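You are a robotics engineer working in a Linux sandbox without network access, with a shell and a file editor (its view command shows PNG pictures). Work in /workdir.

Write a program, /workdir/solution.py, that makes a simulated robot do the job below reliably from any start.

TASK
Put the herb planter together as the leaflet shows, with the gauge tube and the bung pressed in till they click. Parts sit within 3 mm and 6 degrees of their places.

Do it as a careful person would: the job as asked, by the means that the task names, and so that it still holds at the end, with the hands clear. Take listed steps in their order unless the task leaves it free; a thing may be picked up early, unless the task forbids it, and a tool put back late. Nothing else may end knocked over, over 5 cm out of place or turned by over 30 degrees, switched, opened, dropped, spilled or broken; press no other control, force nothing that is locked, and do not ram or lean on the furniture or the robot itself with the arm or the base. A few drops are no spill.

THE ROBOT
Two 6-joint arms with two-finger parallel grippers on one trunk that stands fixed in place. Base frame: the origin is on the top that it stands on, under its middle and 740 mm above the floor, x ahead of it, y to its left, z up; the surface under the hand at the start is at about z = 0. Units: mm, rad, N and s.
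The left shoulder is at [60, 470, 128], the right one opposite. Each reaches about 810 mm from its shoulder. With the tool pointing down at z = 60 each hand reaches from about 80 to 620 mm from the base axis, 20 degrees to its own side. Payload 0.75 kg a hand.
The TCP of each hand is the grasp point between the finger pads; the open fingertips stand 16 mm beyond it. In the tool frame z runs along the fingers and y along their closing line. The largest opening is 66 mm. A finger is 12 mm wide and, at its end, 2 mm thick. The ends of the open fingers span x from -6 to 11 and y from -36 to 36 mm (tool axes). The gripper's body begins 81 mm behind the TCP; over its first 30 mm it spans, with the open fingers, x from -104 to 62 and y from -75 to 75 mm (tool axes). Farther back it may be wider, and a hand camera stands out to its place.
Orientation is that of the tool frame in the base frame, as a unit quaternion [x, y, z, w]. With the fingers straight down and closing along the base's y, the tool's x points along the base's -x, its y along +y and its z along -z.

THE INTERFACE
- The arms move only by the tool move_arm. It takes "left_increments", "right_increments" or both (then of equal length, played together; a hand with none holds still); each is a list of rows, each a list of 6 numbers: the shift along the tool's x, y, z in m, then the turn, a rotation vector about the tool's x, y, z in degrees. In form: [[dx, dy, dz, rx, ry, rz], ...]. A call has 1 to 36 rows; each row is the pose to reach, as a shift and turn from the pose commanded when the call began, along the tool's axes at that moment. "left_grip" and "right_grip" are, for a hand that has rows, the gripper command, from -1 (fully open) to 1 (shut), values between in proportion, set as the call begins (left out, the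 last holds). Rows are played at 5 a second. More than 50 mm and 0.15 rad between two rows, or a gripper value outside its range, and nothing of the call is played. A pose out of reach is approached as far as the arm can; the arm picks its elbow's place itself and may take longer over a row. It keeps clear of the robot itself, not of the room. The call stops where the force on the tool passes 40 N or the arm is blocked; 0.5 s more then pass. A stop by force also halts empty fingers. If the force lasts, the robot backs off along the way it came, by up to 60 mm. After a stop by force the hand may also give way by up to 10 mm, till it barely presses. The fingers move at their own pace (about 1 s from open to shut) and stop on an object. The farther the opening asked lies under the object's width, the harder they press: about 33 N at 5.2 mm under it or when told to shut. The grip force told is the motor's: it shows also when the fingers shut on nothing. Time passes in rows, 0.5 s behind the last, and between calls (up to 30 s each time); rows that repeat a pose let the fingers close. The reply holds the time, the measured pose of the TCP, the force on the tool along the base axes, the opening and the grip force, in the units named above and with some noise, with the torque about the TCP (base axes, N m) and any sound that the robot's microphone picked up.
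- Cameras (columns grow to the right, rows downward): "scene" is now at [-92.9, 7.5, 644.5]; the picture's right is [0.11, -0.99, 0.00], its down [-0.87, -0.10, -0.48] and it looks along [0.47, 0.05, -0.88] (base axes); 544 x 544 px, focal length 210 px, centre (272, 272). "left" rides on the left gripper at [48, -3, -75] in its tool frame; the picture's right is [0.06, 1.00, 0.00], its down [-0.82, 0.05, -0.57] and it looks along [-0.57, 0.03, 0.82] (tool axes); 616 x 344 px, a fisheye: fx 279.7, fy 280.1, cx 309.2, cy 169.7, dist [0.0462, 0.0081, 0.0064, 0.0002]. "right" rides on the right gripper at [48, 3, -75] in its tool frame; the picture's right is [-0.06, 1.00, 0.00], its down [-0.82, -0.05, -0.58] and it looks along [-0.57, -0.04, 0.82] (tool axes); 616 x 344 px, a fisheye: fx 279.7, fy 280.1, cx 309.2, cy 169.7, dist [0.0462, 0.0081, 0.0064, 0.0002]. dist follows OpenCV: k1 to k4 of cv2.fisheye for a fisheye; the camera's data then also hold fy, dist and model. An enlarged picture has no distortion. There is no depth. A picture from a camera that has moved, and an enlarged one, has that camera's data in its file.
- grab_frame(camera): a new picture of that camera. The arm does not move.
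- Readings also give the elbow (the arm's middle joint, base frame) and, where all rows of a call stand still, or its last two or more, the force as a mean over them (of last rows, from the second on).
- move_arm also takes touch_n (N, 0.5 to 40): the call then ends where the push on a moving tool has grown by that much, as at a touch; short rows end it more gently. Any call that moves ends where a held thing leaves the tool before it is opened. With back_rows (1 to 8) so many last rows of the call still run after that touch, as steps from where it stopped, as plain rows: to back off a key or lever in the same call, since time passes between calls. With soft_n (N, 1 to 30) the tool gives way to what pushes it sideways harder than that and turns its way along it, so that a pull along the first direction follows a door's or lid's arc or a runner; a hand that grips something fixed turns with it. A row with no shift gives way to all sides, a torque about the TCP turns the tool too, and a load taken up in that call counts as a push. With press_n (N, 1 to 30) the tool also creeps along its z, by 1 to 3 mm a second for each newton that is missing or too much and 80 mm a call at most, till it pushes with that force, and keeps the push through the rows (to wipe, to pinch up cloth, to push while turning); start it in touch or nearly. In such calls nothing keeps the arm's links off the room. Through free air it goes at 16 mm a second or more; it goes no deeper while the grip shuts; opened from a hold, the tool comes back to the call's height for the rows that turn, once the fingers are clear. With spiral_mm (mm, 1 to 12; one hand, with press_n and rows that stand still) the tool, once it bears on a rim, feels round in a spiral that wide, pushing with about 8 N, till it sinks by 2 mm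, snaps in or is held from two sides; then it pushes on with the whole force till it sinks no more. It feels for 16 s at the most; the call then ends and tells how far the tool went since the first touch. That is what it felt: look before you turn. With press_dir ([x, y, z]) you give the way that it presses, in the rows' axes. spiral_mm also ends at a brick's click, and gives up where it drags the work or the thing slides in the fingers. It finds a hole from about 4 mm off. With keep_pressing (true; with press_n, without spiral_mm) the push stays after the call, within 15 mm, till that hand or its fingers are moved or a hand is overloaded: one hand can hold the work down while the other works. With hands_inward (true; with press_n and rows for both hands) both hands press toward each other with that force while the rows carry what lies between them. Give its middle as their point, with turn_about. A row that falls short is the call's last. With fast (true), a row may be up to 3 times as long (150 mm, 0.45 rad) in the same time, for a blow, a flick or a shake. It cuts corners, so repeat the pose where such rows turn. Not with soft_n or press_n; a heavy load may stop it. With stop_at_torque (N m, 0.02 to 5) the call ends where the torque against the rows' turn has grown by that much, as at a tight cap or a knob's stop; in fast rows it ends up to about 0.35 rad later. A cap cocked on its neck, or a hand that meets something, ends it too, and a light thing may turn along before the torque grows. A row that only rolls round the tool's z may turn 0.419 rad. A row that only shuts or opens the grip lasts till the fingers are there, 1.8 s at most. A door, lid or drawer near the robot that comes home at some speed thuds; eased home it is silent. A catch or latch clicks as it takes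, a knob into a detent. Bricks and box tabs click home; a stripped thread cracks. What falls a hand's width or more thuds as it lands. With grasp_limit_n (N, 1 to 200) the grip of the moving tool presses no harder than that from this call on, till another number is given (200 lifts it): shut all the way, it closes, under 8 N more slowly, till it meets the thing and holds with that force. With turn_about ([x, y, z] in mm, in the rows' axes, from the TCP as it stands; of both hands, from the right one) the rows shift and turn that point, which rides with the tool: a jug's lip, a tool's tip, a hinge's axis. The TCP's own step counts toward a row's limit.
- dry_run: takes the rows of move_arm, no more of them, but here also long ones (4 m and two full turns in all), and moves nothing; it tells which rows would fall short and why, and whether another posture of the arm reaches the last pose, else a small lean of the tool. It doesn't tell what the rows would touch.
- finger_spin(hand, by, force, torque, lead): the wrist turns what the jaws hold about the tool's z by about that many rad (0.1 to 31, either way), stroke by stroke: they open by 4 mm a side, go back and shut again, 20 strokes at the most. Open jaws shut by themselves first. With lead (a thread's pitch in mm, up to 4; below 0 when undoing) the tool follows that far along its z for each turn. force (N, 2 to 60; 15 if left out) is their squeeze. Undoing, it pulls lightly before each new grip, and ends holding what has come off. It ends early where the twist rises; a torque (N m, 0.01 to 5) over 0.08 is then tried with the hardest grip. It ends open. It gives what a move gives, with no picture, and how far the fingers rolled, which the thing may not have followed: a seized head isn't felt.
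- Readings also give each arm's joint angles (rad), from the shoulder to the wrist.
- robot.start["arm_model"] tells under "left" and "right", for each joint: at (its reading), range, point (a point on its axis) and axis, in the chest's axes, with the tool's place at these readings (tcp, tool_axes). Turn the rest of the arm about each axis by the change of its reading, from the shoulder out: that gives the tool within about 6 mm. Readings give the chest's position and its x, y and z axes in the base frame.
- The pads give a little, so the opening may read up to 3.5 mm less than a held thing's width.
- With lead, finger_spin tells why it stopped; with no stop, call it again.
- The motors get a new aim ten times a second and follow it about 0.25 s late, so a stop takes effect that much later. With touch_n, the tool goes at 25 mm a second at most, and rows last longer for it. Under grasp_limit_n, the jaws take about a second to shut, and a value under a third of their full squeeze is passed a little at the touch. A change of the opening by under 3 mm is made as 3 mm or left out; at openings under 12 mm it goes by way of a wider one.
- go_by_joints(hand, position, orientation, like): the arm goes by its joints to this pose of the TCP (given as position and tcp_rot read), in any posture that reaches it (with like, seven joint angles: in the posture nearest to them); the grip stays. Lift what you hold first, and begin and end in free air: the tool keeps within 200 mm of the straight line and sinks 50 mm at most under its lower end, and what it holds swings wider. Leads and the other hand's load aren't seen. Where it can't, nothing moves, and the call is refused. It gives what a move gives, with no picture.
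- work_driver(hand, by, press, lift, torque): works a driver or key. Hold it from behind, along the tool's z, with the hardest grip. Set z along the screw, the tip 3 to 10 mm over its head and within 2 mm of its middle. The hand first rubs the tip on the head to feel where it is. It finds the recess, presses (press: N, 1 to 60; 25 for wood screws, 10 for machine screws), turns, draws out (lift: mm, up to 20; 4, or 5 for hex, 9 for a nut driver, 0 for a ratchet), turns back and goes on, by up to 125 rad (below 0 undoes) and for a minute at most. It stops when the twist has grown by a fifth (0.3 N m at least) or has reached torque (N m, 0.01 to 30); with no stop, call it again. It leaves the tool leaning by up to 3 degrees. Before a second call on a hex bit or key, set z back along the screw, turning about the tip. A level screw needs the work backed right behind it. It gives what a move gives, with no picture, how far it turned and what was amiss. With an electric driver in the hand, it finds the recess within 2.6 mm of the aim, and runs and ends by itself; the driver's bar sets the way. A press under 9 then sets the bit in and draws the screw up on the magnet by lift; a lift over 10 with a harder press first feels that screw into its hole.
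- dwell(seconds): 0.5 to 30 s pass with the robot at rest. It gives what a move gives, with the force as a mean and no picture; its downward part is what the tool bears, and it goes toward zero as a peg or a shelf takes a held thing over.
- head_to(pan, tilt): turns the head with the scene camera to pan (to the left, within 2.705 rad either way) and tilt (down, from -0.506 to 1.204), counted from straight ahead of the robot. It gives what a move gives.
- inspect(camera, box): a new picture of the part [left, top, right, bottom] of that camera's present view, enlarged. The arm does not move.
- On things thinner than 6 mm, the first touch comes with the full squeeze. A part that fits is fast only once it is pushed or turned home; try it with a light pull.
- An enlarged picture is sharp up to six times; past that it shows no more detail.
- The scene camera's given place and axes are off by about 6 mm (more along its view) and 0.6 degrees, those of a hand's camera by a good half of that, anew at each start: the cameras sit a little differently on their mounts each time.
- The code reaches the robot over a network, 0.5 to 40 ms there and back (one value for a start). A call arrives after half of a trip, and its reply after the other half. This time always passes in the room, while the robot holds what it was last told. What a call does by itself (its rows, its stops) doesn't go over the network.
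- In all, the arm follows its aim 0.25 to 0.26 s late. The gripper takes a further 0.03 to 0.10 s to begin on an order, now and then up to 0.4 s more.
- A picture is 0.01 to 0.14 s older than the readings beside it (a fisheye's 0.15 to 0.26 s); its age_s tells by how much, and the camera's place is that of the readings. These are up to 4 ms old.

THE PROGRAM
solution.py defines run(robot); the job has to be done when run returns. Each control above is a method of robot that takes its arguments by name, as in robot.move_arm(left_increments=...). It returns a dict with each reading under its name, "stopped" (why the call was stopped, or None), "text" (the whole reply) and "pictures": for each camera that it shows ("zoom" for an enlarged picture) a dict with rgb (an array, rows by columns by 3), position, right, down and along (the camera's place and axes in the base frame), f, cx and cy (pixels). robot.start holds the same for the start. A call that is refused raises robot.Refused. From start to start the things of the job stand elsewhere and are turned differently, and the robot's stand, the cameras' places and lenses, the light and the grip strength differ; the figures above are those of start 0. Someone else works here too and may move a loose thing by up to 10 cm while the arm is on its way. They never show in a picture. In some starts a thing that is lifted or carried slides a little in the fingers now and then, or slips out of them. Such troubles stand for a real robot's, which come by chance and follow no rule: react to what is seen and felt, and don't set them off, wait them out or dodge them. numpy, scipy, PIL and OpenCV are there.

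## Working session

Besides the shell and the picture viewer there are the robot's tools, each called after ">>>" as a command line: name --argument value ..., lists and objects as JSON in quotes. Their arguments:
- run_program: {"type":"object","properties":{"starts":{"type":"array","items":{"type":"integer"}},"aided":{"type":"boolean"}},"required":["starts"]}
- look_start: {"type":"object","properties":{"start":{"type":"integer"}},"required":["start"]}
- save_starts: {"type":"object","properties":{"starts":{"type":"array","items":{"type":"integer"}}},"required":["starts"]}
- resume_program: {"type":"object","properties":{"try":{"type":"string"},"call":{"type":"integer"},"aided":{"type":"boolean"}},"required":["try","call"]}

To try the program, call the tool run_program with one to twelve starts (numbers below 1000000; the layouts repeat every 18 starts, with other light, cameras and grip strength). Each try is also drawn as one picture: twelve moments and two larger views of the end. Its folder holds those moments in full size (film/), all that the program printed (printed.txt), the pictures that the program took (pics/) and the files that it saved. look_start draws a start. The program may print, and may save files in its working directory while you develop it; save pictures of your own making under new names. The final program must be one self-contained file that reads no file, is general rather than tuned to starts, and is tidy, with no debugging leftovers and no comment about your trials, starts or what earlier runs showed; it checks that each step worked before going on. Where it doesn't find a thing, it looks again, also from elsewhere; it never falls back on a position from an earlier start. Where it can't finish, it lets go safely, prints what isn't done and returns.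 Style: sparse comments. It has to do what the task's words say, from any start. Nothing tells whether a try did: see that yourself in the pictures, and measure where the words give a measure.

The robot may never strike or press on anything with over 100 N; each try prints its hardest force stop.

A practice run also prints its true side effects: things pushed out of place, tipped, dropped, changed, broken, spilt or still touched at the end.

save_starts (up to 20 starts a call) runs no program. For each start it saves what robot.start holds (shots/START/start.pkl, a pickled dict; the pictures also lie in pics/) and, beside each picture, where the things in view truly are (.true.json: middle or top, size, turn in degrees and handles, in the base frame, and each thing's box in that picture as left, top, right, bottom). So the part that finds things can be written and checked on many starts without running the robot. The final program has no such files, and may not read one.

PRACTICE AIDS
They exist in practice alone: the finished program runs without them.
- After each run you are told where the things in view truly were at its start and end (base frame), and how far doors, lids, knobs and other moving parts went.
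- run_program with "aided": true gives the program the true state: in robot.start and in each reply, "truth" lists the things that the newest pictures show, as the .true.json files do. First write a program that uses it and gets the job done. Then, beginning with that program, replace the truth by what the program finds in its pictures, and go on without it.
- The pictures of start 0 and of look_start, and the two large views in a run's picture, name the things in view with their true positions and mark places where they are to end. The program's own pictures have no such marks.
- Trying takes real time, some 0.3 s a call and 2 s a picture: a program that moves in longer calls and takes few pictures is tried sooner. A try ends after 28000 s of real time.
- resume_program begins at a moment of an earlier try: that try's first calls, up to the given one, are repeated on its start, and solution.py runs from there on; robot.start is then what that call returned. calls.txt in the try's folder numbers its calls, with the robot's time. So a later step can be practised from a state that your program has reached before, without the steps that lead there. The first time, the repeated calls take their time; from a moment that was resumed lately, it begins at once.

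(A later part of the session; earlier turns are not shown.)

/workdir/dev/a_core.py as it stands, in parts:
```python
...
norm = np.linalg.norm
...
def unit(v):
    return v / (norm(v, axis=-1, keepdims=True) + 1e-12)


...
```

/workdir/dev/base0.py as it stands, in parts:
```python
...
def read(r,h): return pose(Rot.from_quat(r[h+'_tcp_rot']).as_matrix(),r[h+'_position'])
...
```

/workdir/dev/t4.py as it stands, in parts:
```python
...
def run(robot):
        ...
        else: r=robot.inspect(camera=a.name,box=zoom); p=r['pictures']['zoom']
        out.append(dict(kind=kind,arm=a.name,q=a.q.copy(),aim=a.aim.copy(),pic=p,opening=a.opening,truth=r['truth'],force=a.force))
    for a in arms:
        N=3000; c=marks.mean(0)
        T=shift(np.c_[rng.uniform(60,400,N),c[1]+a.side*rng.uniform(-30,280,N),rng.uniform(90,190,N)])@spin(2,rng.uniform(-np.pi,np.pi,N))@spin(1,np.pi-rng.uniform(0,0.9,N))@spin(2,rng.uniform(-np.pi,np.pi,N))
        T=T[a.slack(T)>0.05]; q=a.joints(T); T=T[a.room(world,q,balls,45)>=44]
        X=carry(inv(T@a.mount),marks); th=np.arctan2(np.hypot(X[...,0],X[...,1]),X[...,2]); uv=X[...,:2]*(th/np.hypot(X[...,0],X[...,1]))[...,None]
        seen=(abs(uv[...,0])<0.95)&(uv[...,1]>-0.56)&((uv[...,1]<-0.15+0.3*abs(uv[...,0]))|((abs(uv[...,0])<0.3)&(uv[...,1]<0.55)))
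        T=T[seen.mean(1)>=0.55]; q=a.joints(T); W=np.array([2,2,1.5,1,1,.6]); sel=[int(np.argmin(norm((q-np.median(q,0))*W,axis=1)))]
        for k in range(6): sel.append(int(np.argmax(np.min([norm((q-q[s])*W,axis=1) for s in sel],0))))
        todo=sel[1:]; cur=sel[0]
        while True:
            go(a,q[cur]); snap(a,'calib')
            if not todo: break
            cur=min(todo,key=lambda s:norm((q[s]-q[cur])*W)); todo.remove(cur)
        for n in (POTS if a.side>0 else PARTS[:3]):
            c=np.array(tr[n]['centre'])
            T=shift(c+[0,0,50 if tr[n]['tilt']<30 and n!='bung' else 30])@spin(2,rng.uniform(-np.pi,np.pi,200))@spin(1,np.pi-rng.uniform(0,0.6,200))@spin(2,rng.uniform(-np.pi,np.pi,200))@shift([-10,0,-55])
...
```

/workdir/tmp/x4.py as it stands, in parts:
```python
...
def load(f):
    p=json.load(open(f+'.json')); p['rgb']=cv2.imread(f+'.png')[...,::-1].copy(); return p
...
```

View /workdir/tmp/a.png

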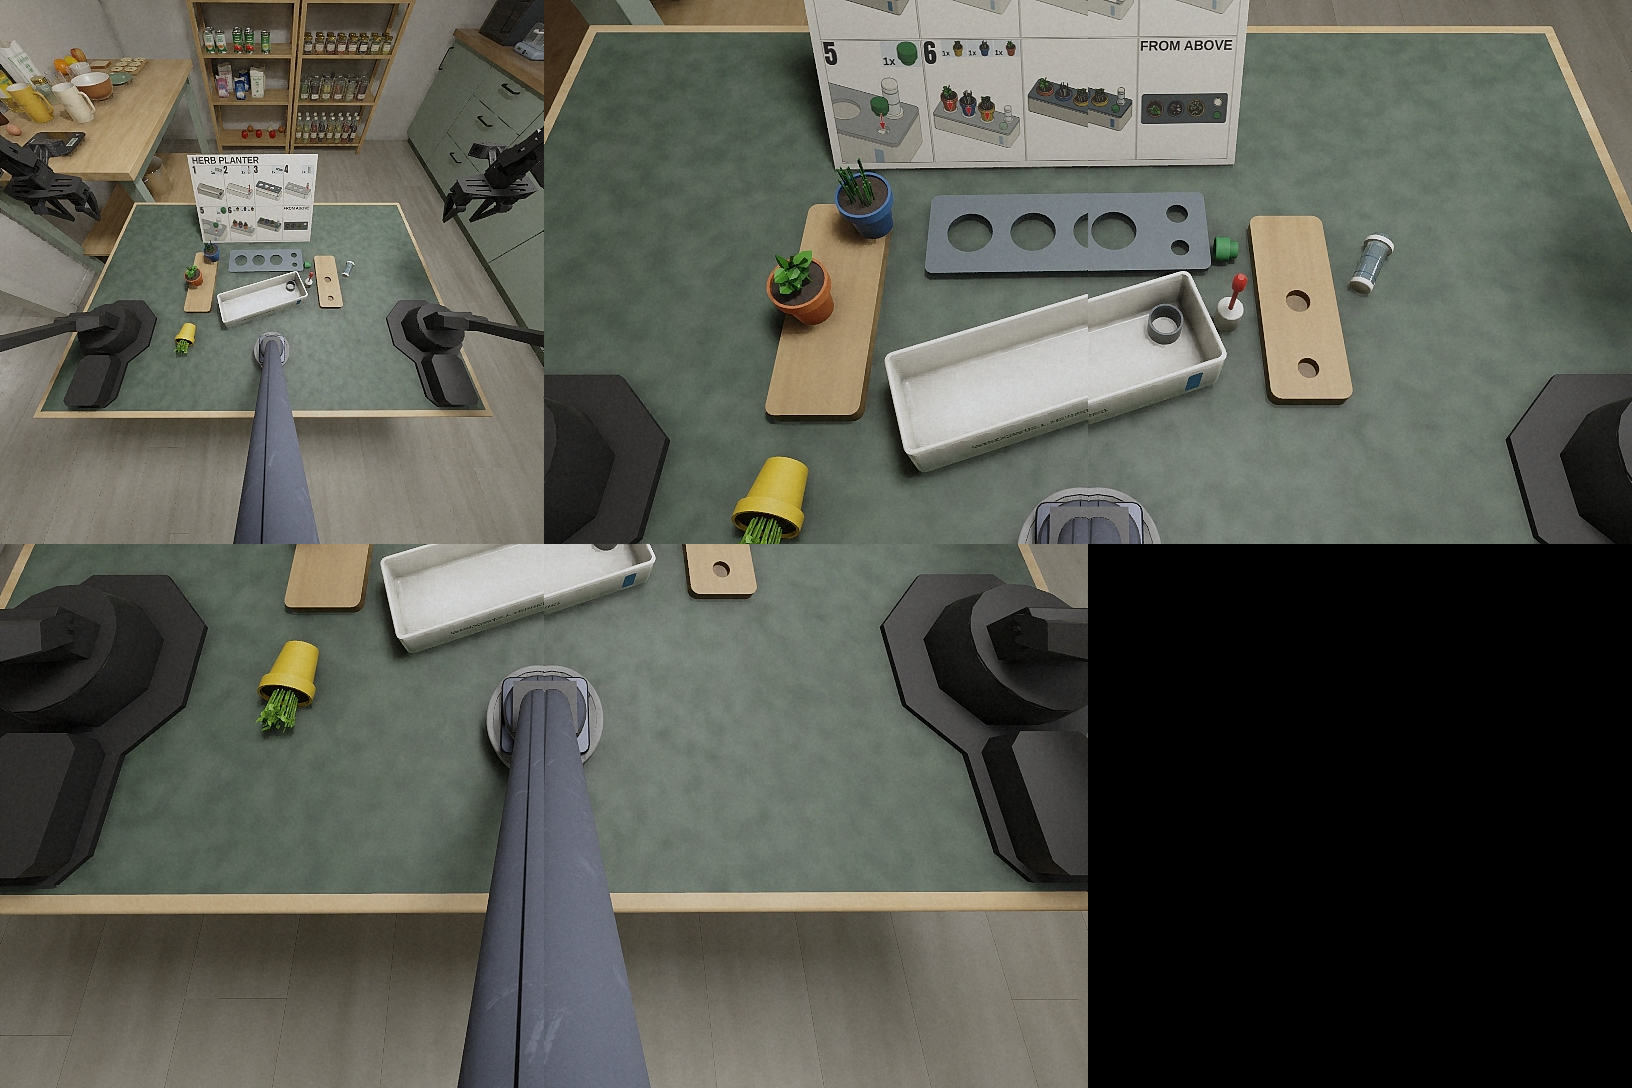

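View /workdir/tmp/b.png

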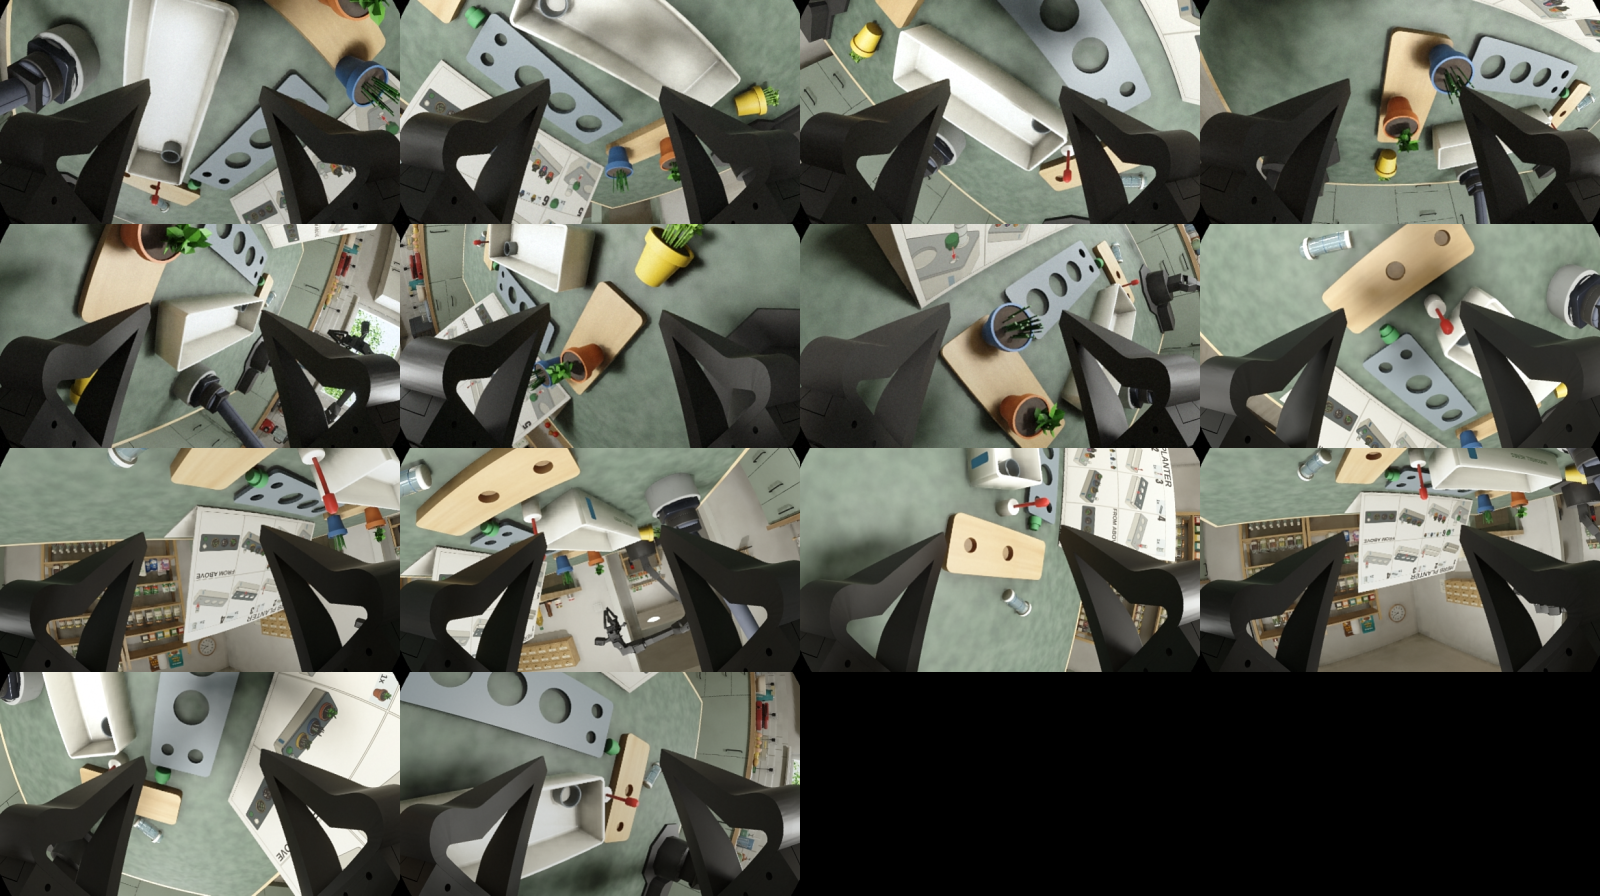

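View /workdir/tmp/c.png

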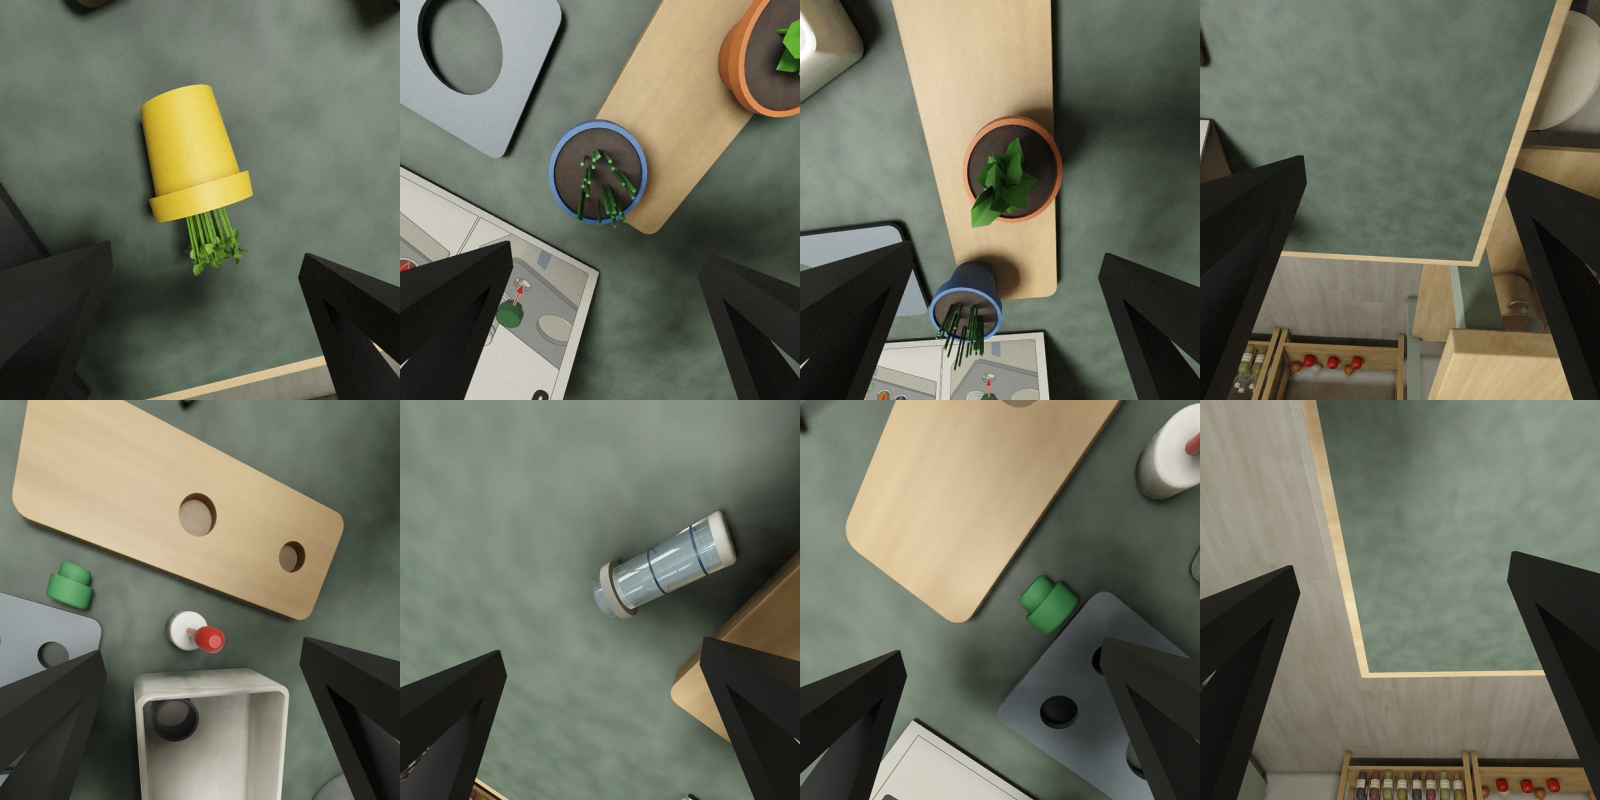

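```bash
cd /workdir && python3 - <<'E'
s=open('dev/t4.py').read()
s=s.replace("        T=T[seen.mean(1)>=0.55];","""        ray=(T@a.mount)[:,None,:3,3]-marks; seen&=(unit(ray)[...,2]>0.6)&(norm(ray,axis=-1)<380)
        sc=seen.mean(1); T=T[sc>=min(0.55,np.sort(sc)[-25])];""").replace("N=3000","N=6000").replace("for k in range(6): sel","for k in range(5): sel")
open('dev/t4.py','w').write(s)
E
cat dev/a_core.py dev/t4.py > solution.py; python3 -c "import ast;ast.parse(open('solution.py').read())"
```

```text
(no output)
```

>>> run_program --starts '[18,20,21,22,23,24,25,26,27]' --aided true

```text
start 18: the program ran to its end; ended at 107 s after 68 calls; force stops 0; side effects: none; picture: runs/010_start18/film.png
truly, at the start (base frame, mm): planter tank middle [171.0, 30.0, 30.0], turned -89.0 degrees; planter deck middle [310.0, 20.0, 7.0], turned -90.0 degrees; basil seedling middle [243.0, 232.0, 62.0], turned -93.0 degrees; chive seedling middle [326.0, 227.0, 62.0], turned -93.0 degrees; cress seedling middle [143.0, 276.0, 62.0], turned 106.0 degrees; level float middle [261.0, -104.0, 16.0], turned -9.0 degrees; gauge tube middle [289.0, -259.0, 13.0], turned -74.0 degrees; filler bung middle [165.0, -208.0, 21.0], turned -85.0 degrees; planter leaflet middle [482.0, 11.0, 133.0], turned -89.0 degrees; gauge board middle [235.0, -203.0, 9.0], turned -85.0 degrees; seedling board middle [243.0, 232.0, 9.0], turned -93.0 degrees
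truly, at the end (base frame, mm): planter tank middle [171.0, 30.0, 30.0], turned -89.0 degrees; planter deck middle [310.0, 20.0, 7.0], turned -90.0 degrees; basil seedling middle [243.0, 232.0, 62.0], turned -93.0 degrees; chive seedling middle [326.0, 227.0, 62.0], turned -93.0 degrees; cress seedling middle [143.0, 276.0, 62.0], turned 106.0 degrees; level float middle [261.0, -104.0, 16.0], turned -9.0 degrees; gauge tube middle [289.0, -259.0, 13.0], turned -74.0 degrees; filler bung middle [165.0, -208.0, 21.0], turned -85.0 degrees; seedling board middle [243.0, 232.0, 9.0], turned -93.0 degrees; gauge board middle [235.0, -203.0, 9.0], turned -85.0 degrees

start 20: the program ran to its end; ended at 114 s after 71 calls; force stops 0; side effects: none; picture: runs/010_start20/film.png
truly, at the start (base frame, mm): planter tank middle [193.0, -22.0, 30.0], turned -72.0 degrees; planter deck middle [360.0, -30.0, 7.0], turned -90.0 degrees; basil seedling middle [241.0, 300.0, 27.0], turned -22.0 degrees; chive seedling middle [343.0, 155.0, 62.0], turned -163.0 degrees; cress seedling middle [209.0, 187.0, 62.0], turned -92.0 degrees; level float middle [459.0, -254.0, 12.0], turned 92.0 degrees; gauge tube middle [285.0, -245.0, 43.0], turned -90.0 degrees; filler bung middle [319.0, -180.0, 12.0], turned 175.0 degrees; seedling board middle [292.0, 185.0, 9.0], turned -92.0 degrees; planter leaflet middle [558.0, 32.0, 133.0], turned -93.0 degrees; gauge board middle [285.0, -245.0, 9.0], turned -90.0 degrees
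truly, at the end (base frame, mm): planter tank middle [193.0, -22.0, 30.0], turned -72.0 degrees; planter deck middle [360.0, -30.0, 7.0], turned -90.0 degrees; basil seedling middle [241.0, 300.0, 27.0], turned -22.0 degrees; chive seedling middle [343.0, 155.0, 62.0], turned -163.0 degrees; cress seedling middle [209.0, 187.0, 62.0], turned -92.0 degrees; level float middle [459.0, -254.0, 12.0], turned 92.0 degrees; gauge tube middle [285.0, -245.0, 43.0], turned -90.0 degrees; filler bung middle [319.0, -180.0, 12.0], turned 175.0 degrees; gauge board middle [285.0, -245.0, 9.0], turned -90.0 degrees; seedling board middle [292.0, 185.0, 9.0], turned -92.0 degrees

start 21: the program ran to its end; ended at 109 s after 70 calls; force stops 0; side effects: none; picture: runs/010_start21/film.png
truly, at the start (base frame, mm): planter tank middle [128.0, 5.0, 30.0], turned 83.0 degrees; planter deck middle [260.0, 20.0, 7.0], turned -90.0 degrees; basil seedling middle [190.0, 204.0, 62.0], turned 25.0 degrees; chive seedling middle [278.0, 261.0, 62.0], turned -104.0 degrees; cress seedling middle [102.0, 240.0, 62.0], turned -90.0 degrees; level float middle [194.0, -302.0, 12.0], turned -179.0 degrees; gauge tube middle [198.0, -191.0, 43.0], turned -91.0 degrees; filler bung middle [128.0, -190.0, 21.0], turned -91.0 degrees; planter leaflet middle [443.0, 65.0, 133.0], turned -86.0 degrees; seedling board middle [185.0, 240.0, 9.0], turned -90.0 degrees; gauge board middle [198.0, -191.0, 9.0], turned -91.0 degrees
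truly, at the end (base frame, mm): planter tank middle [128.0, 5.0, 30.0], turned 83.0 degrees; planter deck middle [260.0, 20.0, 7.0], turned -90.0 degrees; basil seedling middle [190.0, 204.0, 62.0], turned 25.0 degrees; chive seedling middle [278.0, 261.0, 62.0], turned -104.0 degrees; cress seedling middle [102.0, 240.0, 62.0], turned -90.0 degrees; level float middle [194.0, -302.0, 12.0], turned -179.0 degrees; gauge tube middle [198.0, -191.0, 43.0], turned -91.0 degrees; filler bung middle [128.0, -190.0, 21.0], turned -91.0 degrees; seedling board middle [185.0, 240.0, 9.0], turned -90.0 degrees; gauge board middle [198.0, -191.0, 9.0], turned -91.0 degrees

start 22: the program ran to its end; ended at 111 s after 69 calls; force stops 0; side effects: none; picture: runs/010_start22/film.png
truly, at the start (base frame, mm): planter tank middle [113.0, 70.0, 30.0], turned -89.0 degrees; planter deck middle [260.0, 70.0, 7.0], turned -90.0 degrees; basil seedling middle [177.0, 325.0, 62.0], turned 14.0 degrees; chive seedling middle [262.0, 157.0, 32.0], turned -179.0 degrees; cress seedling middle [286.0, 331.0, 62.0], turned -118.0 degrees; level float middle [305.0, -137.0, 45.0], turned -16.0 degrees; gauge tube middle [214.0, -87.0, 13.0], turned -111.0 degrees; filler bung middle [224.0, -195.0, 12.0], turned 105.0 degrees; seedling board middle [185.0, 290.0, 9.0], turned -90.0 degrees; planter leaflet middle [460.0, 94.0, 133.0], turned -85.0 degrees; gauge board middle [185.0, -145.0, 9.0], turned -90.0 degrees
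truly, at the end (base frame, mm): planter tank middle [113.0, 70.0, 30.0], turned -89.0 degrees; planter deck middle [260.0, 70.0, 7.0], turned -90.0 degrees; basil seedling middle [177.0, 325.0, 62.0], turned 14.0 degrees; chive seedling middle [262.0, 157.0, 32.0], turned -179.0 degrees; cress seedling middle [286.0, 331.0, 62.0], turned -118.0 degrees; level float middle [305.0, -137.0, 45.0], turned -16.0 degrees; gauge tube middle [214.0, -87.0, 13.0], turned -111.0 degrees; filler bung middle [224.0, -195.0, 12.0], turned 105.0 degrees; seedling board middle [185.0, 290.0, 9.0], turned -90.0 degrees; gauge board middle [185.0, -145.0, 9.0], turned -90.0 degrees

start 23: the program ran to its end; ended at 118 s after 71 calls; force stops 0; side effects: none; picture: runs/010_start23/film.png
truly, at the start (base frame, mm): planter tank middle [203.0, -17.0, 30.0], turned -82.0 degrees; planter deck middle [346.0, -39.0, 7.0], turned -84.0 degrees; basil seedling middle [317.0, 180.0, 62.0], turned -46.0 degrees; chive seedling middle [395.0, 211.0, 62.0], turned 90.0 degrees; cress seedling middle [236.0, 224.0, 62.0], turned 93.0 degrees; level float middle [380.0, -244.0, 63.0], turned -69.0 degrees; gauge tube middle [224.0, -191.0, 13.0], turned -84.0 degrees; filler bung middle [172.0, -243.0, 12.0], turned 91.0 degrees; gauge board middle [295.0, -238.0, 9.0], turned -86.0 degrees; seedling board middle [285.0, 190.0, 9.0], turned -90.0 degrees; planter leaflet middle [569.0, -40.0, 133.0], turned -92.0 degrees
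truly, at the end (base frame, mm): planter tank middle [203.0, -17.0, 30.0], turned -82.0 degrees; planter deck middle [346.0, -39.0, 7.0], turned -84.0 degrees; basil seedling middle [317.0, 180.0, 62.0], turned -46.0 degrees; chive seedling middle [395.0, 211.0, 62.0], turned 90.0 degrees; cress seedling middle [236.0, 224.0, 62.0], turned 93.0 degrees; level float middle [380.0, -244.0, 63.0], turned -69.0 degrees; gauge tube middle [224.0, -191.0, 13.0], turned -84.0 degrees; filler bung middle [172.0, -243.0, 12.0], turned 91.0 degrees; gauge board middle [295.0, -238.0, 9.0], turned -86.0 degrees; seedling board middle [285.0, 190.0, 9.0], turned -90.0 degrees

start 24: the program ran to its end; ended at 113 s after 70 calls; force stops 0; side effects: none; picture: runs/010_start24/film.png
truly, at the start (base frame, mm): planter tank middle [130.0, -85.0, 30.0], turned -93.0 degrees; planter deck middle [257.0, -74.0, 7.0], turned -88.0 degrees; basil seedling middle [149.0, 103.0, 62.0], turned 110.0 degrees; chive seedling middle [268.0, 140.0, 62.0], turned -90.0 degrees; cress seedling middle [94.0, 230.0, 27.0], turned -41.0 degrees; level float middle [265.0, -201.0, 16.0], turned -138.0 degrees; gauge tube middle [185.0, -295.0, 43.0], turned -90.0 degrees; filler bung middle [58.0, -306.0, 13.0], turned 94.0 degrees; planter leaflet middle [434.0, -67.0, 133.0], turned -87.0 degrees; seedling board middle [185.0, 140.0, 9.0], turned -90.0 degrees; gauge board middle [185.0, -295.0, 9.0], turned -90.0 degrees
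truly, at the end (base frame, mm): planter tank middle [130.0, -85.0, 30.0], turned -93.0 degrees; planter deck middle [257.0, -74.0, 7.0], turned -88.0 degrees; basil seedling middle [149.0, 103.0, 62.0], turned 110.0 degrees; chive seedling middle [268.0, 140.0, 62.0], turned -90.0 degrees; cress seedling middle [94.0, 230.0, 27.0], turned -41.0 degrees; level float middle [265.0, -201.0, 16.0], turned -138.0 degrees; gauge tube middle [185.0, -295.0, 43.0], turned -90.0 degrees; filler bung middle [58.0, -306.0, 13.0], turned 94.0 degrees; gauge board middle [185.0, -295.0, 9.0], turned -90.0 degrees; seedling board middle [185.0, 140.0, 9.0], turned -90.0 degrees

start 25: the program ran to its end; ended at 115 s after 71 calls; force stops 0; side effects: none; picture: runs/010_start25/film.png
truly, at the start (base frame, mm): planter tank middle [225.0, -13.0, 30.0], turned -87.0 degrees; planter deck middle [350.0, -30.0, 7.0], turned -88.0 degrees; basil seedling middle [285.0, 190.0, 62.0], turned -90.0 degrees; chive seedling middle [353.0, 282.0, 27.0], turned 0.0 degrees; cress seedling middle [173.0, 214.0, 62.0], turned 76.0 degrees; level float middle [340.0, -208.0, 63.0], turned -61.0 degrees; gauge tube middle [285.0, -245.0, 43.0], turned -90.0 degrees; filler bung middle [248.0, -309.0, 12.0], turned -180.0 degrees; seedling board middle [285.0, 190.0, 9.0], turned -90.0 degrees; gauge board middle [285.0, -245.0, 9.0], turned -90.0 degrees; planter leaflet middle [541.0, -141.0, 133.0], turned -93.0 degrees
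truly, at the end (base frame, mm): planter tank middle [225.0, -13.0, 30.0], turned -87.0 degrees; planter deck middle [350.0, -30.0, 7.0], turned -88.0 degrees; basil seedling middle [285.0, 190.0, 62.0], turned -90.0 degrees; chive seedling middle [353.0, 282.0, 27.0], turned 0.0 degrees; cress seedling middle [173.0, 214.0, 62.0], turned 76.0 degrees; level float middle [340.0, -208.0, 63.0], turned -61.0 degrees; gauge tube middle [285.0, -245.0, 43.0], turned -90.0 degrees; filler bung middle [248.0, -309.0, 12.0], turned -180.0 degrees; gauge board middle [285.0, -245.0, 9.0], turned -90.0 degrees; seedling board middle [285.0, 190.0, 9.0], turned -90.0 degrees

start 26: the program ran to its end; ended at 114 s after 71 calls; force stops 0; side effects: none; picture: runs/010_start26/film.png
truly, at the start (base frame, mm): planter tank middle [227.0, -32.0, 30.0], turned -92.0 degrees; planter deck middle [376.0, -32.0, 7.0], turned -95.0 degrees; basil seedling middle [280.0, 180.0, 62.0], turned 93.0 degrees; chive seedling middle [422.0, 299.0, 27.0], turned -52.0 degrees; cress seedling middle [191.0, 177.0, 62.0], turned 24.0 degrees; level float middle [135.0, -225.0, 12.0], turned 86.0 degrees; gauge tube middle [303.0, -249.0, 43.0], turned -91.0 degrees; filler bung middle [395.0, -186.0, 12.0], turned 177.0 degrees; gauge board middle [303.0, -249.0, 9.0], turned -91.0 degrees; seedling board middle [304.0, 189.0, 9.0], turned -84.0 degrees; planter leaflet middle [556.0, -33.0, 133.0], turned -93.0 degrees
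truly, at the end (base frame, mm): planter tank middle [227.0, -32.0, 30.0], turned -92.0 degrees; planter deck middle [376.0, -32.0, 7.0], turned -95.0 degrees; basil seedling middle [280.0, 180.0, 62.0], turned 93.0 degrees; chive seedling middle [422.0, 299.0, 27.0], turned -52.0 degrees; cress seedling middle [191.0, 177.0, 62.0], turned 24.0 degrees; level float middle [135.0, -225.0, 12.0], turned 86.0 degrees; gauge tube middle [303.0, -249.0, 43.0], turned -91.0 degrees; filler bung middle [395.0, -186.0, 12.0], turned 177.0 degrees; gauge board middle [303.0, -249.0, 9.0], turned -91.0 degrees; seedling board middle [304.0, 189.0, 9.0], turned -84.0 degrees

start 27: the program ran to its end; ended at 112 s after 69 calls; force stops 0; side effects: none; picture: runs/010_start27/film.png
truly, at the start (base frame, mm): planter tank middle [217.0, -29.0, 30.0], turned -89.0 degrees; planter deck middle [377.0, -31.0, 7.0], turned -89.0 degrees; basil seedling middle [321.0, 156.0, 62.0], turned -20.0 degrees; chive seedling middle [407.0, 312.0, 27.0], turned 71.0 degrees; cress seedling middle [226.0, 171.0, 62.0], turned 53.0 degrees; level float middle [363.0, -157.0, 16.0], turned 3.0 degrees; gauge tube middle [198.0, -180.0, 13.0], turned 91.0 degrees; filler bung middle [215.0, -245.0, 21.0], turned -90.0 degrees; seedling board middle [283.0, 190.0, 9.0], turned -102.0 degrees; gauge board middle [285.0, -245.0, 9.0], turned -90.0 degrees; planter leaflet middle [562.0, 47.0, 133.0], turned -89.0 degrees
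truly, at the end (base frame, mm): planter tank middle [217.0, -29.0, 30.0], turned -89.0 degrees; planter deck middle [377.0, -31.0, 7.0], turned -89.0 degrees; basil seedling middle [321.0, 156.0, 62.0], turned -20.0 degrees; chive seedling middle [407.0, 312.0, 27.0], turned 71.0 degrees; cress seedling middle [226.0, 171.0, 62.0], turned 53.0 degrees; level float middle [363.0, -157.0, 16.0], turned 3.0 degrees; gauge tube middle [198.0, -180.0, 13.0], turned 91.0 degrees; filler bung middle [215.0, -245.0, 21.0], turned -90.0 degrees; gauge board middle [285.0, -245.0, 9.0], turned -90.0 degrees; seedling board middle [283.0, 190.0, 9.0], turned -102.0 degrees
```

>>> run_program --starts '[28,29,30,31,32,33,34,35]' --aided true

```text
start 28: the program ran to its end; ended at 122 s after 72 calls; force stops 0; side effects: none; picture: runs/011_start28/film.png
truly, at the start (base frame, mm): planter tank middle [166.0, 79.0, 30.0], turned -89.0 degrees; planter deck middle [291.0, 83.0, 7.0], turned -89.0 degrees; basil seedling middle [336.0, 384.0, 27.0], turned -19.0 degrees; chive seedling middle [407.0, 203.0, 27.0], turned 111.0 degrees; cress seedling middle [152.0, 290.0, 62.0], turned -90.0 degrees; level float middle [161.0, -86.0, 45.0], turned 55.0 degrees; gauge tube middle [235.0, -145.0, 43.0], turned -90.0 degrees; filler bung middle [108.0, -161.0, 12.0], turned 92.0 degrees; seedling board middle [235.0, 290.0, 9.0], turned -90.0 degrees; gauge board middle [235.0, -145.0, 9.0], turned -90.0 degrees
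truly, at the end (base frame, mm): planter tank middle [166.0, 79.0, 30.0], turned -89.0 degrees; planter deck middle [291.0, 83.0, 7.0], turned -89.0 degrees; basil seedling middle [336.0, 384.0, 27.0], turned -19.0 degrees; chive seedling middle [407.0, 203.0, 27.0], turned 111.0 degrees; cress seedling middle [152.0, 290.0, 62.0], turned -90.0 degrees; level float middle [161.0, -86.0, 45.0], turned 55.0 degrees; gauge tube middle [235.0, -145.0, 43.0], turned -90.0 degrees; filler bung middle [108.0, -161.0, 12.0], turned 92.0 degrees; seedling board middle [235.0, 290.0, 9.0], turned -90.0 degrees; gauge board middle [235.0, -145.0, 9.0], turned -90.0 degrees

start 29: the program ran to its end; ended at 108 s after 70 calls; force stops 0; side effects: none; picture: runs/011_start29/film.png
truly, at the start (base frame, mm): planter tank middle [162.0, 20.0, 30.0], turned -79.0 degrees; planter deck middle [324.0, 13.0, 7.0], turned -89.0 degrees; basil seedling middle [263.0, 279.0, 62.0], turned 20.0 degrees; chive seedling middle [325.0, 110.0, 33.0], turned 163.0 degrees; cress seedling middle [145.0, 261.0, 62.0], turned -54.0 degrees; level float middle [236.0, -229.0, 63.0], turned 86.0 degrees; gauge tube middle [185.0, -262.0, 13.0], turned -89.0 degrees; filler bung middle [165.0, -195.0, 21.0], turned -90.0 degrees; planter leaflet middle [492.0, 31.0, 133.0], turned -89.0 degrees; seedling board middle [235.0, 240.0, 9.0], turned -90.0 degrees; gauge board middle [235.0, -195.0, 9.0], turned -90.0 degrees
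truly, at the end (base frame, mm): planter tank middle [162.0, 20.0, 30.0], turned -79.0 degrees; planter deck middle [324.0, 13.0, 7.0], turned -89.0 degrees; basil seedling middle [263.0, 279.0, 62.0], turned 20.0 degrees; chive seedling middle [325.0, 110.0, 33.0], turned 163.0 degrees; cress seedling middle [145.0, 261.0, 62.0], turned -54.0 degrees; level float middle [236.0, -229.0, 63.0], turned 86.0 degrees; gauge tube middle [185.0, -262.0, 13.0], turned -89.0 degrees; filler bung middle [165.0, -195.0, 21.0], turned -90.0 degrees; seedling board middle [235.0, 240.0, 9.0], turned -90.0 degrees; gauge board middle [235.0, -195.0, 9.0], turned -90.0 degrees

start 30: the program ran to its end; ended at 103 s after 68 calls; force stops 0; side effects: none; picture: runs/011_start30/film.png
truly, at the start (base frame, mm): planter tank middle [277.0, 19.0, 30.0], turned -90.0 degrees; planter deck middle [391.0, 22.0, 7.0], turned -91.0 degrees; basil seedling middle [268.0, 382.0, 27.0], turned -179.0 degrees; chive seedling middle [405.0, 211.0, 62.0], turned 27.0 degrees; cress seedling middle [165.0, 172.0, 27.0], turned -61.0 degrees; level float middle [403.0, -100.0, 17.0], turned -3.0 degrees; gauge tube middle [274.0, -131.0, 13.0], turned 85.0 degrees; filler bung middle [268.0, -196.0, 21.0], turned -90.0 degrees; seedling board middle [335.0, 240.0, 9.0], turned -90.0 degrees; gauge board middle [338.0, -195.0, 9.0], turned -90.0 degrees; planter leaflet middle [604.0, 49.0, 133.0], turned -94.0 degrees
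truly, at the end (base frame, mm): planter tank middle [277.0, 19.0, 30.0], turned -90.0 degrees; planter deck middle [391.0, 22.0, 7.0], turned -91.0 degrees; basil seedling middle [268.0, 382.0, 27.0], turned -179.0 degrees; chive seedling middle [405.0, 211.0, 62.0], turned 27.0 degrees; cress seedling middle [165.0, 172.0, 27.0], turned -61.0 degrees; level float middle [403.0, -100.0, 17.0], turned -3.0 degrees; gauge tube middle [274.0, -131.0, 13.0], turned 85.0 degrees; filler bung middle [268.0, -196.0, 21.0], turned -90.0 degrees; seedling board middle [335.0, 240.0, 9.0], turned -90.0 degrees; gauge board middle [338.0, -195.0, 9.0], turned -90.0 degrees

start 31: the program ran to its end; ended at 115 s after 70 calls; force stops 0; side effects: none; picture: runs/011_start31/film.png
truly, at the start (base frame, mm): planter tank middle [194.0, -15.0, 30.0], turned -84.0 degrees; planter deck middle [355.0, -42.0, 7.0], turned 94.0 degrees; basil seedling middle [285.0, 190.0, 62.0], turned -90.0 degrees; chive seedling middle [363.0, 169.0, 62.0], turned 93.0 degrees; cress seedling middle [189.0, 174.0, 62.0], turned -107.0 degrees; level float middle [311.0, -260.0, 63.0], turned 154.0 degrees; gauge tube middle [359.0, -192.0, 13.0], turned -99.0 degrees; filler bung middle [265.0, -181.0, 12.0], turned -4.0 degrees; seedling board middle [285.0, 190.0, 9.0], turned -90.0 degrees; gauge board middle [285.0, -245.0, 9.0], turned -90.0 degrees; planter leaflet middle [536.0, -29.0, 133.0], turned -86.0 degrees
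truly, at the end (base frame, mm): planter tank middle [194.0, -15.0, 30.0], turned -84.0 degrees; planter deck middle [355.0, -42.0, 7.0], turned 94.0 degrees; basil seedling middle [285.0, 190.0, 62.0], turned -90.0 degrees; chive seedling middle [363.0, 169.0, 62.0], turned 93.0 degrees; cress seedling middle [189.0, 174.0, 62.0], turned -107.0 degrees; level float middle [311.0, -260.0, 63.0], turned 154.0 degrees; gauge tube middle [359.0, -192.0, 13.0], turned -99.0 degrees; filler bung middle [265.0, -181.0, 12.0], turned -4.0 degrees; gauge board middle [285.0, -245.0, 9.0], turned -90.0 degrees; seedling board middle [285.0, 190.0, 9.0], turned -90.0 degrees

start 32: the program ran to its end; ended at 110 s after 70 calls; force stops 0; side effects: none; picture: runs/011_start32/film.png
truly, at the start (base frame, mm): planter tank middle [210.0, -43.0, 30.0], turned -88.0 degrees; planter deck middle [368.0, -32.0, 7.0], turned -98.0 degrees; basil seedling middle [270.0, 156.0, 62.0], turned -179.0 degrees; chive seedling middle [373.0, 165.0, 62.0], turned -100.0 degrees; cress seedling middle [195.0, 222.0, 62.0], turned 82.0 degrees; level float middle [375.0, -218.0, 63.0], turned -141.0 degrees; gauge tube middle [287.0, -240.0, 43.0], turned -92.0 degrees; filler bung middle [218.0, -237.0, 21.0], turned -92.0 degrees; seedling board middle [284.0, 192.0, 9.0], turned -89.0 degrees; gauge board middle [287.0, -240.0, 9.0], turned -92.0 degrees; planter leaflet middle [550.0, -132.0, 133.0], turned -89.0 degrees
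truly, at the end (base frame, mm): planter tank middle [210.0, -43.0, 30.0], turned -88.0 degrees; planter deck middle [368.0, -32.0, 7.0], turned -98.0 degrees; basil seedling middle [270.0, 156.0, 62.0], turned -179.0 degrees; chive seedling middle [373.0, 165.0, 62.0], turned -100.0 degrees; cress seedling middle [195.0, 222.0, 62.0], turned 82.0 degrees; level float middle [375.0, -218.0, 63.0], turned -141.0 degrees; gauge tube middle [287.0, -240.0, 43.0], turned -92.0 degrees; filler bung middle [218.0, -237.0, 21.0], turned -92.0 degrees; gauge board middle [287.0, -240.0, 9.0], turned -92.0 degrees; seedling board middle [284.0, 192.0, 9.0], turned -89.0 degrees

start 33: the program ran to its end; ended at 107 s after 70 calls; force stops 0; side effects: none; picture: runs/011_start33/film.png
truly, at the start (base frame, mm): planter tank middle [148.0, -9.0, 30.0], turned -97.0 degrees; planter deck middle [302.0, -6.0, 7.0], turned -90.0 degrees; basil seedling middle [235.0, 190.0, 62.0], turned -90.0 degrees; chive seedling middle [331.0, 277.0, 27.0], turned 162.0 degrees; cress seedling middle [135.0, 228.0, 62.0], turned -45.0 degrees; level float middle [315.0, -219.0, 63.0], turned 54.0 degrees; gauge tube middle [235.0, -245.0, 43.0], turned -90.0 degrees; filler bung middle [219.0, -298.0, 12.0], turned -114.0 degrees; planter leaflet middle [487.0, -23.0, 133.0], turned -85.0 degrees; seedling board middle [235.0, 190.0, 9.0], turned -90.0 degrees; gauge board middle [235.0, -245.0, 9.0], turned -90.0 degrees
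truly, at the end (base frame, mm): planter tank middle [148.0, -9.0, 30.0], turned -97.0 degrees; planter deck middle [302.0, -6.0, 7.0], turned -90.0 degrees; basil seedling middle [235.0, 190.0, 62.0], turned -90.0 degrees; chive seedling middle [331.0, 277.0, 27.0], turned 162.0 degrees; cress seedling middle [135.0, 228.0, 62.0], turned -45.0 degrees; level float middle [315.0, -219.0, 63.0], turned 54.0 degrees; gauge tube middle [235.0, -245.0, 43.0], turned -90.0 degrees; filler bung middle [219.0, -298.0, 12.0], turned -114.0 degrees; gauge board middle [235.0, -245.0, 9.0], turned -90.0 degrees; seedling board middle [235.0, 190.0, 9.0], turned -90.0 degrees

start 34: the program ran to its end; ended at 111 s after 70 calls; force stops 0; side effects: none; picture: runs/011_start34/film.png
truly, at the start (base frame, mm): planter tank middle [166.0, 15.0, 30.0], turned -93.0 degrees; planter deck middle [316.0, 28.0, 7.0], turned -89.0 degrees; basil seedling middle [236.0, 247.0, 62.0], turned 11.0 degrees; chive seedling middle [346.0, 248.0, 62.0], turned 91.0 degrees; cress seedling middle [143.0, 252.0, 62.0], turned -128.0 degrees; level float middle [351.0, -184.0, 45.0], turned 127.0 degrees; gauge tube middle [235.0, -195.0, 43.0], turned -90.0 degrees; filler bung middle [165.0, -195.0, 21.0], turned -90.0 degrees; planter leaflet middle [496.0, -30.0, 133.0], turned -95.0 degrees; gauge board middle [235.0, -195.0, 9.0], turned -90.0 degrees; seedling board middle [242.0, 228.0, 9.0], turned -91.0 degrees
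truly, at the end (base frame, mm): planter tank middle [166.0, 15.0, 30.0], turned -93.0 degrees; planter deck middle [316.0, 28.0, 7.0], turned -89.0 degrees; basil seedling middle [236.0, 247.0, 62.0], turned 11.0 degrees; chive seedling middle [346.0, 248.0, 62.0], turned 91.0 degrees; cress seedling middle [143.0, 252.0, 62.0], turned -128.0 degrees; level float middle [351.0, -184.0, 45.0], turned 127.0 degrees; gauge tube middle [235.0, -195.0, 43.0], turned -90.0 degrees; filler bung middle [165.0, -195.0, 21.0], turned -90.0 degrees; seedling board middle [242.0, 228.0, 9.0], turned -91.0 degrees; gauge board middle [235.0, -195.0, 9.0], turned -90.0 degrees

start 35: the program ran to its end; ended at 105 s after 70 calls; force stops 0; side effects: none; picture: runs/011_start35/film.png
truly, at the start (base frame, mm): planter tank middle [232.0, 16.0, 30.0], turned -112.0 degrees; planter deck middle [404.0, 21.0, 7.0], turned -90.0 degrees; basil seedling middle [343.0, 255.0, 62.0], turned -141.0 degrees; chive seedling middle [445.0, 257.0, 62.0], turned 97.0 degrees; cress seedling middle [240.0, 248.0, 62.0], turned 125.0 degrees; level float middle [429.0, -191.0, 63.0], turned -137.0 degrees; gauge tube middle [415.0, -267.0, 13.0], turned -116.0 degrees; filler bung middle [224.0, -218.0, 13.0], turned 126.0 degrees; seedling board middle [336.0, 223.0, 9.0], turned -93.0 degrees; gauge board middle [358.0, -198.0, 9.0], turned -98.0 degrees; planter leaflet middle [595.0, -63.0, 133.0], turned -95.0 degrees
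truly, at the end (base frame, mm): planter tank middle [232.0, 16.0, 30.0], turned -112.0 degrees; planter deck middle [404.0, 21.0, 7.0], turned -90.0 degrees; basil seedling middle [343.0, 255.0, 62.0], turned -141.0 degrees; chive seedling middle [445.0, 257.0, 62.0], turned 97.0 degrees; cress seedling middle [240.0, 248.0, 62.0], turned 125.0 degrees; level float middle [429.0, -191.0, 63.0], turned -137.0 degrees; gauge tube middle [415.0, -267.0, 13.0], turned -116.0 degrees; filler bung middle [224.0, -218.0, 13.0], turned 126.0 degrees; seedling board middle [336.0, 223.0, 9.0], turned -93.0 degrees; gauge board middle [358.0, -198.0, 9.0], turned -98.0 degrees
```

```bash
cd /workdir && python3 - <<'E'
import pickle,glob,numpy as np
np.set_printoptions(precision=4,suppress=True,linewidth=200)
d=pickle.load(open('runs/010_start18/data.pkl','rb'))
for e in (d[1],d[7],d[8],d[10]):
    print(e['kind'],{k:v for k,v in e['pic'].items() if k!='rgb'})
print(d[1]['truth'][:2])
s=pickle.load(open('shots/0/start.pkl','rb'))
print(s.keys()); print(s['arm_model']['left'])
import cv2
ims=[]
for n in range(18,36):
    d=pickle.load(open(glob.glob(f'runs/*_start{n}/data.pkl')[-1],'rb'))
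    p=d[0]['pics']; a=[cv2.imdecode(x['rgb'],1)[...,::-1] for x in p[1:3]]
    ims.append(cv2.resize(np.hstack([a[0][60:,60:],a[1][60:,:-60]]),None,fx=.5,fy=.5,interpolation=cv2.INTER_AREA))
ims+=[ims[0]*0]*2
cv2.imwrite('tmp/a.png',np.vstack([np.hstack(ims[i:i+4]) for i in range(0,20,4)]))
E
```

```text
calib {'position': array([199.4,  80.4, 245.2]), 'right': array([ 0.5118,  0.8417, -0.1722]), 'down': array([ 0.6742, -0.2693,  0.6877]), 'along': array([ 0.5325, -0.468 , -0.7052]), 'f': 279.7, 'cx': 309.2, 'cy': 169.7, 'fy': 280.1, 'dist': array([0.0462, 0.0081, 0.0064, 0.0002]), 'model': 'fisheye', 'age_s': 0.201}
cress {'position': array([ 51.4, 266.6, 209.9]), 'right': array([-0.4505,  0.8147, -0.3651]), 'down': array([0.3094, 0.5261, 0.7921]), 'along': array([ 0.8374,  0.2438, -0.489 ]), 'f': 466.6, 'cx': 305.8, 'cy': 454.4, 'age_s': 0.19}
chive {'position': array([344.5, 259.6, 243. ]), 'right': array([ 0.989 , -0.0031, -0.1475]), 'down': array([ 0.0764, -0.8449,  0.5295]), 'along': array([-0.1263, -0.535 , -0.8353]), 'f': 466.6, 'cx': 305.8, 'cy': 454.4, 'age_s': 0.192}
jaws {'position': array([231.1, 476.6, 332. ]), 'right': array([-0.0598,  0.9981, -0.0129]), 'down': array([0.7236, 0.0523, 0.6883]), 'along': array([ 0.6876,  0.0319, -0.7254]), 'f': 501.5, 'cx': 305.9, 'cy': 329.3, 'age_s': 0.187}
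[{'name': 'planter tank', 'centre': [171.0, 30.0, 30.0], 'size': [270.0, 95.0, 60.0], 'yaw': -89.0, 'tilt': 0, 'foot_top_z': [0.0, 60.0]}, {'name': 'planter deck', 'centre': [310.0, 20.0, 7.0], 'size': [270.0, 95.0, 13.0], 'yaw': -90.0, 'tilt': 0, 'foot_top_z': [0.0, 13.0]}]
dict_keys(['stopped', 'text', 'clock', 'left_position', 'left_tcp_rot', 'left_contact_force', 'left_torque', 'left_width', 'left_grip_force', 'left_joint angles', 'left_elbow', 'right_position', 'right_tcp_rot', 'right_contact_force', 'right_torque', 'right_width', 'right_grip_force', 'right_joint angles', 'right_elbow', 'chest position', 'chest axes', 'head pan, tilt', 'pictures', 'arm_model'])
{'at': [0.66602, -0.04765, 0.0, 1.47533, 0.00262, 1.72875, 0.66235], 'range': [[-3.05433, 3.05433], [-1.81514, 1.22173], [0.0, 0.0], [0.03491, 3.10669], [-3.05433, 3.05433], [-1.8326, 2.19911], [-3.05433, 3.05433]], 'point': [[60.0, 470.0, -48.0], [60.0, 470.0, 0.0], [60.0, 470.0, 0.0], [95.5, 442.1, 302.5], [251.2, 319.8, 331.0], [329.0, 258.6, 345.3], [327.6, 259.4, 240.6]], 'axis': [[0.0, 0.0, -1.0], [0.6179, 0.7863, 0.0], [0.0, 0.0, 0.0], [0.6179, 0.7863, 0.0], [-0.7782, 0.6116, -0.1425], [0.6182, 0.786, -0.0025], [0.0133, -0.0072, 0.9999]], 'slides': [False, False, False, False, False, False, False], 'tcp': [326.4, 260.0, 145.6], 'tool_axes': [[-0.9999, 0.0033, 0.0125], [0.0034, 1.0, 0.0072], [-0.0125, 0.0072, -0.9999]]}
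```

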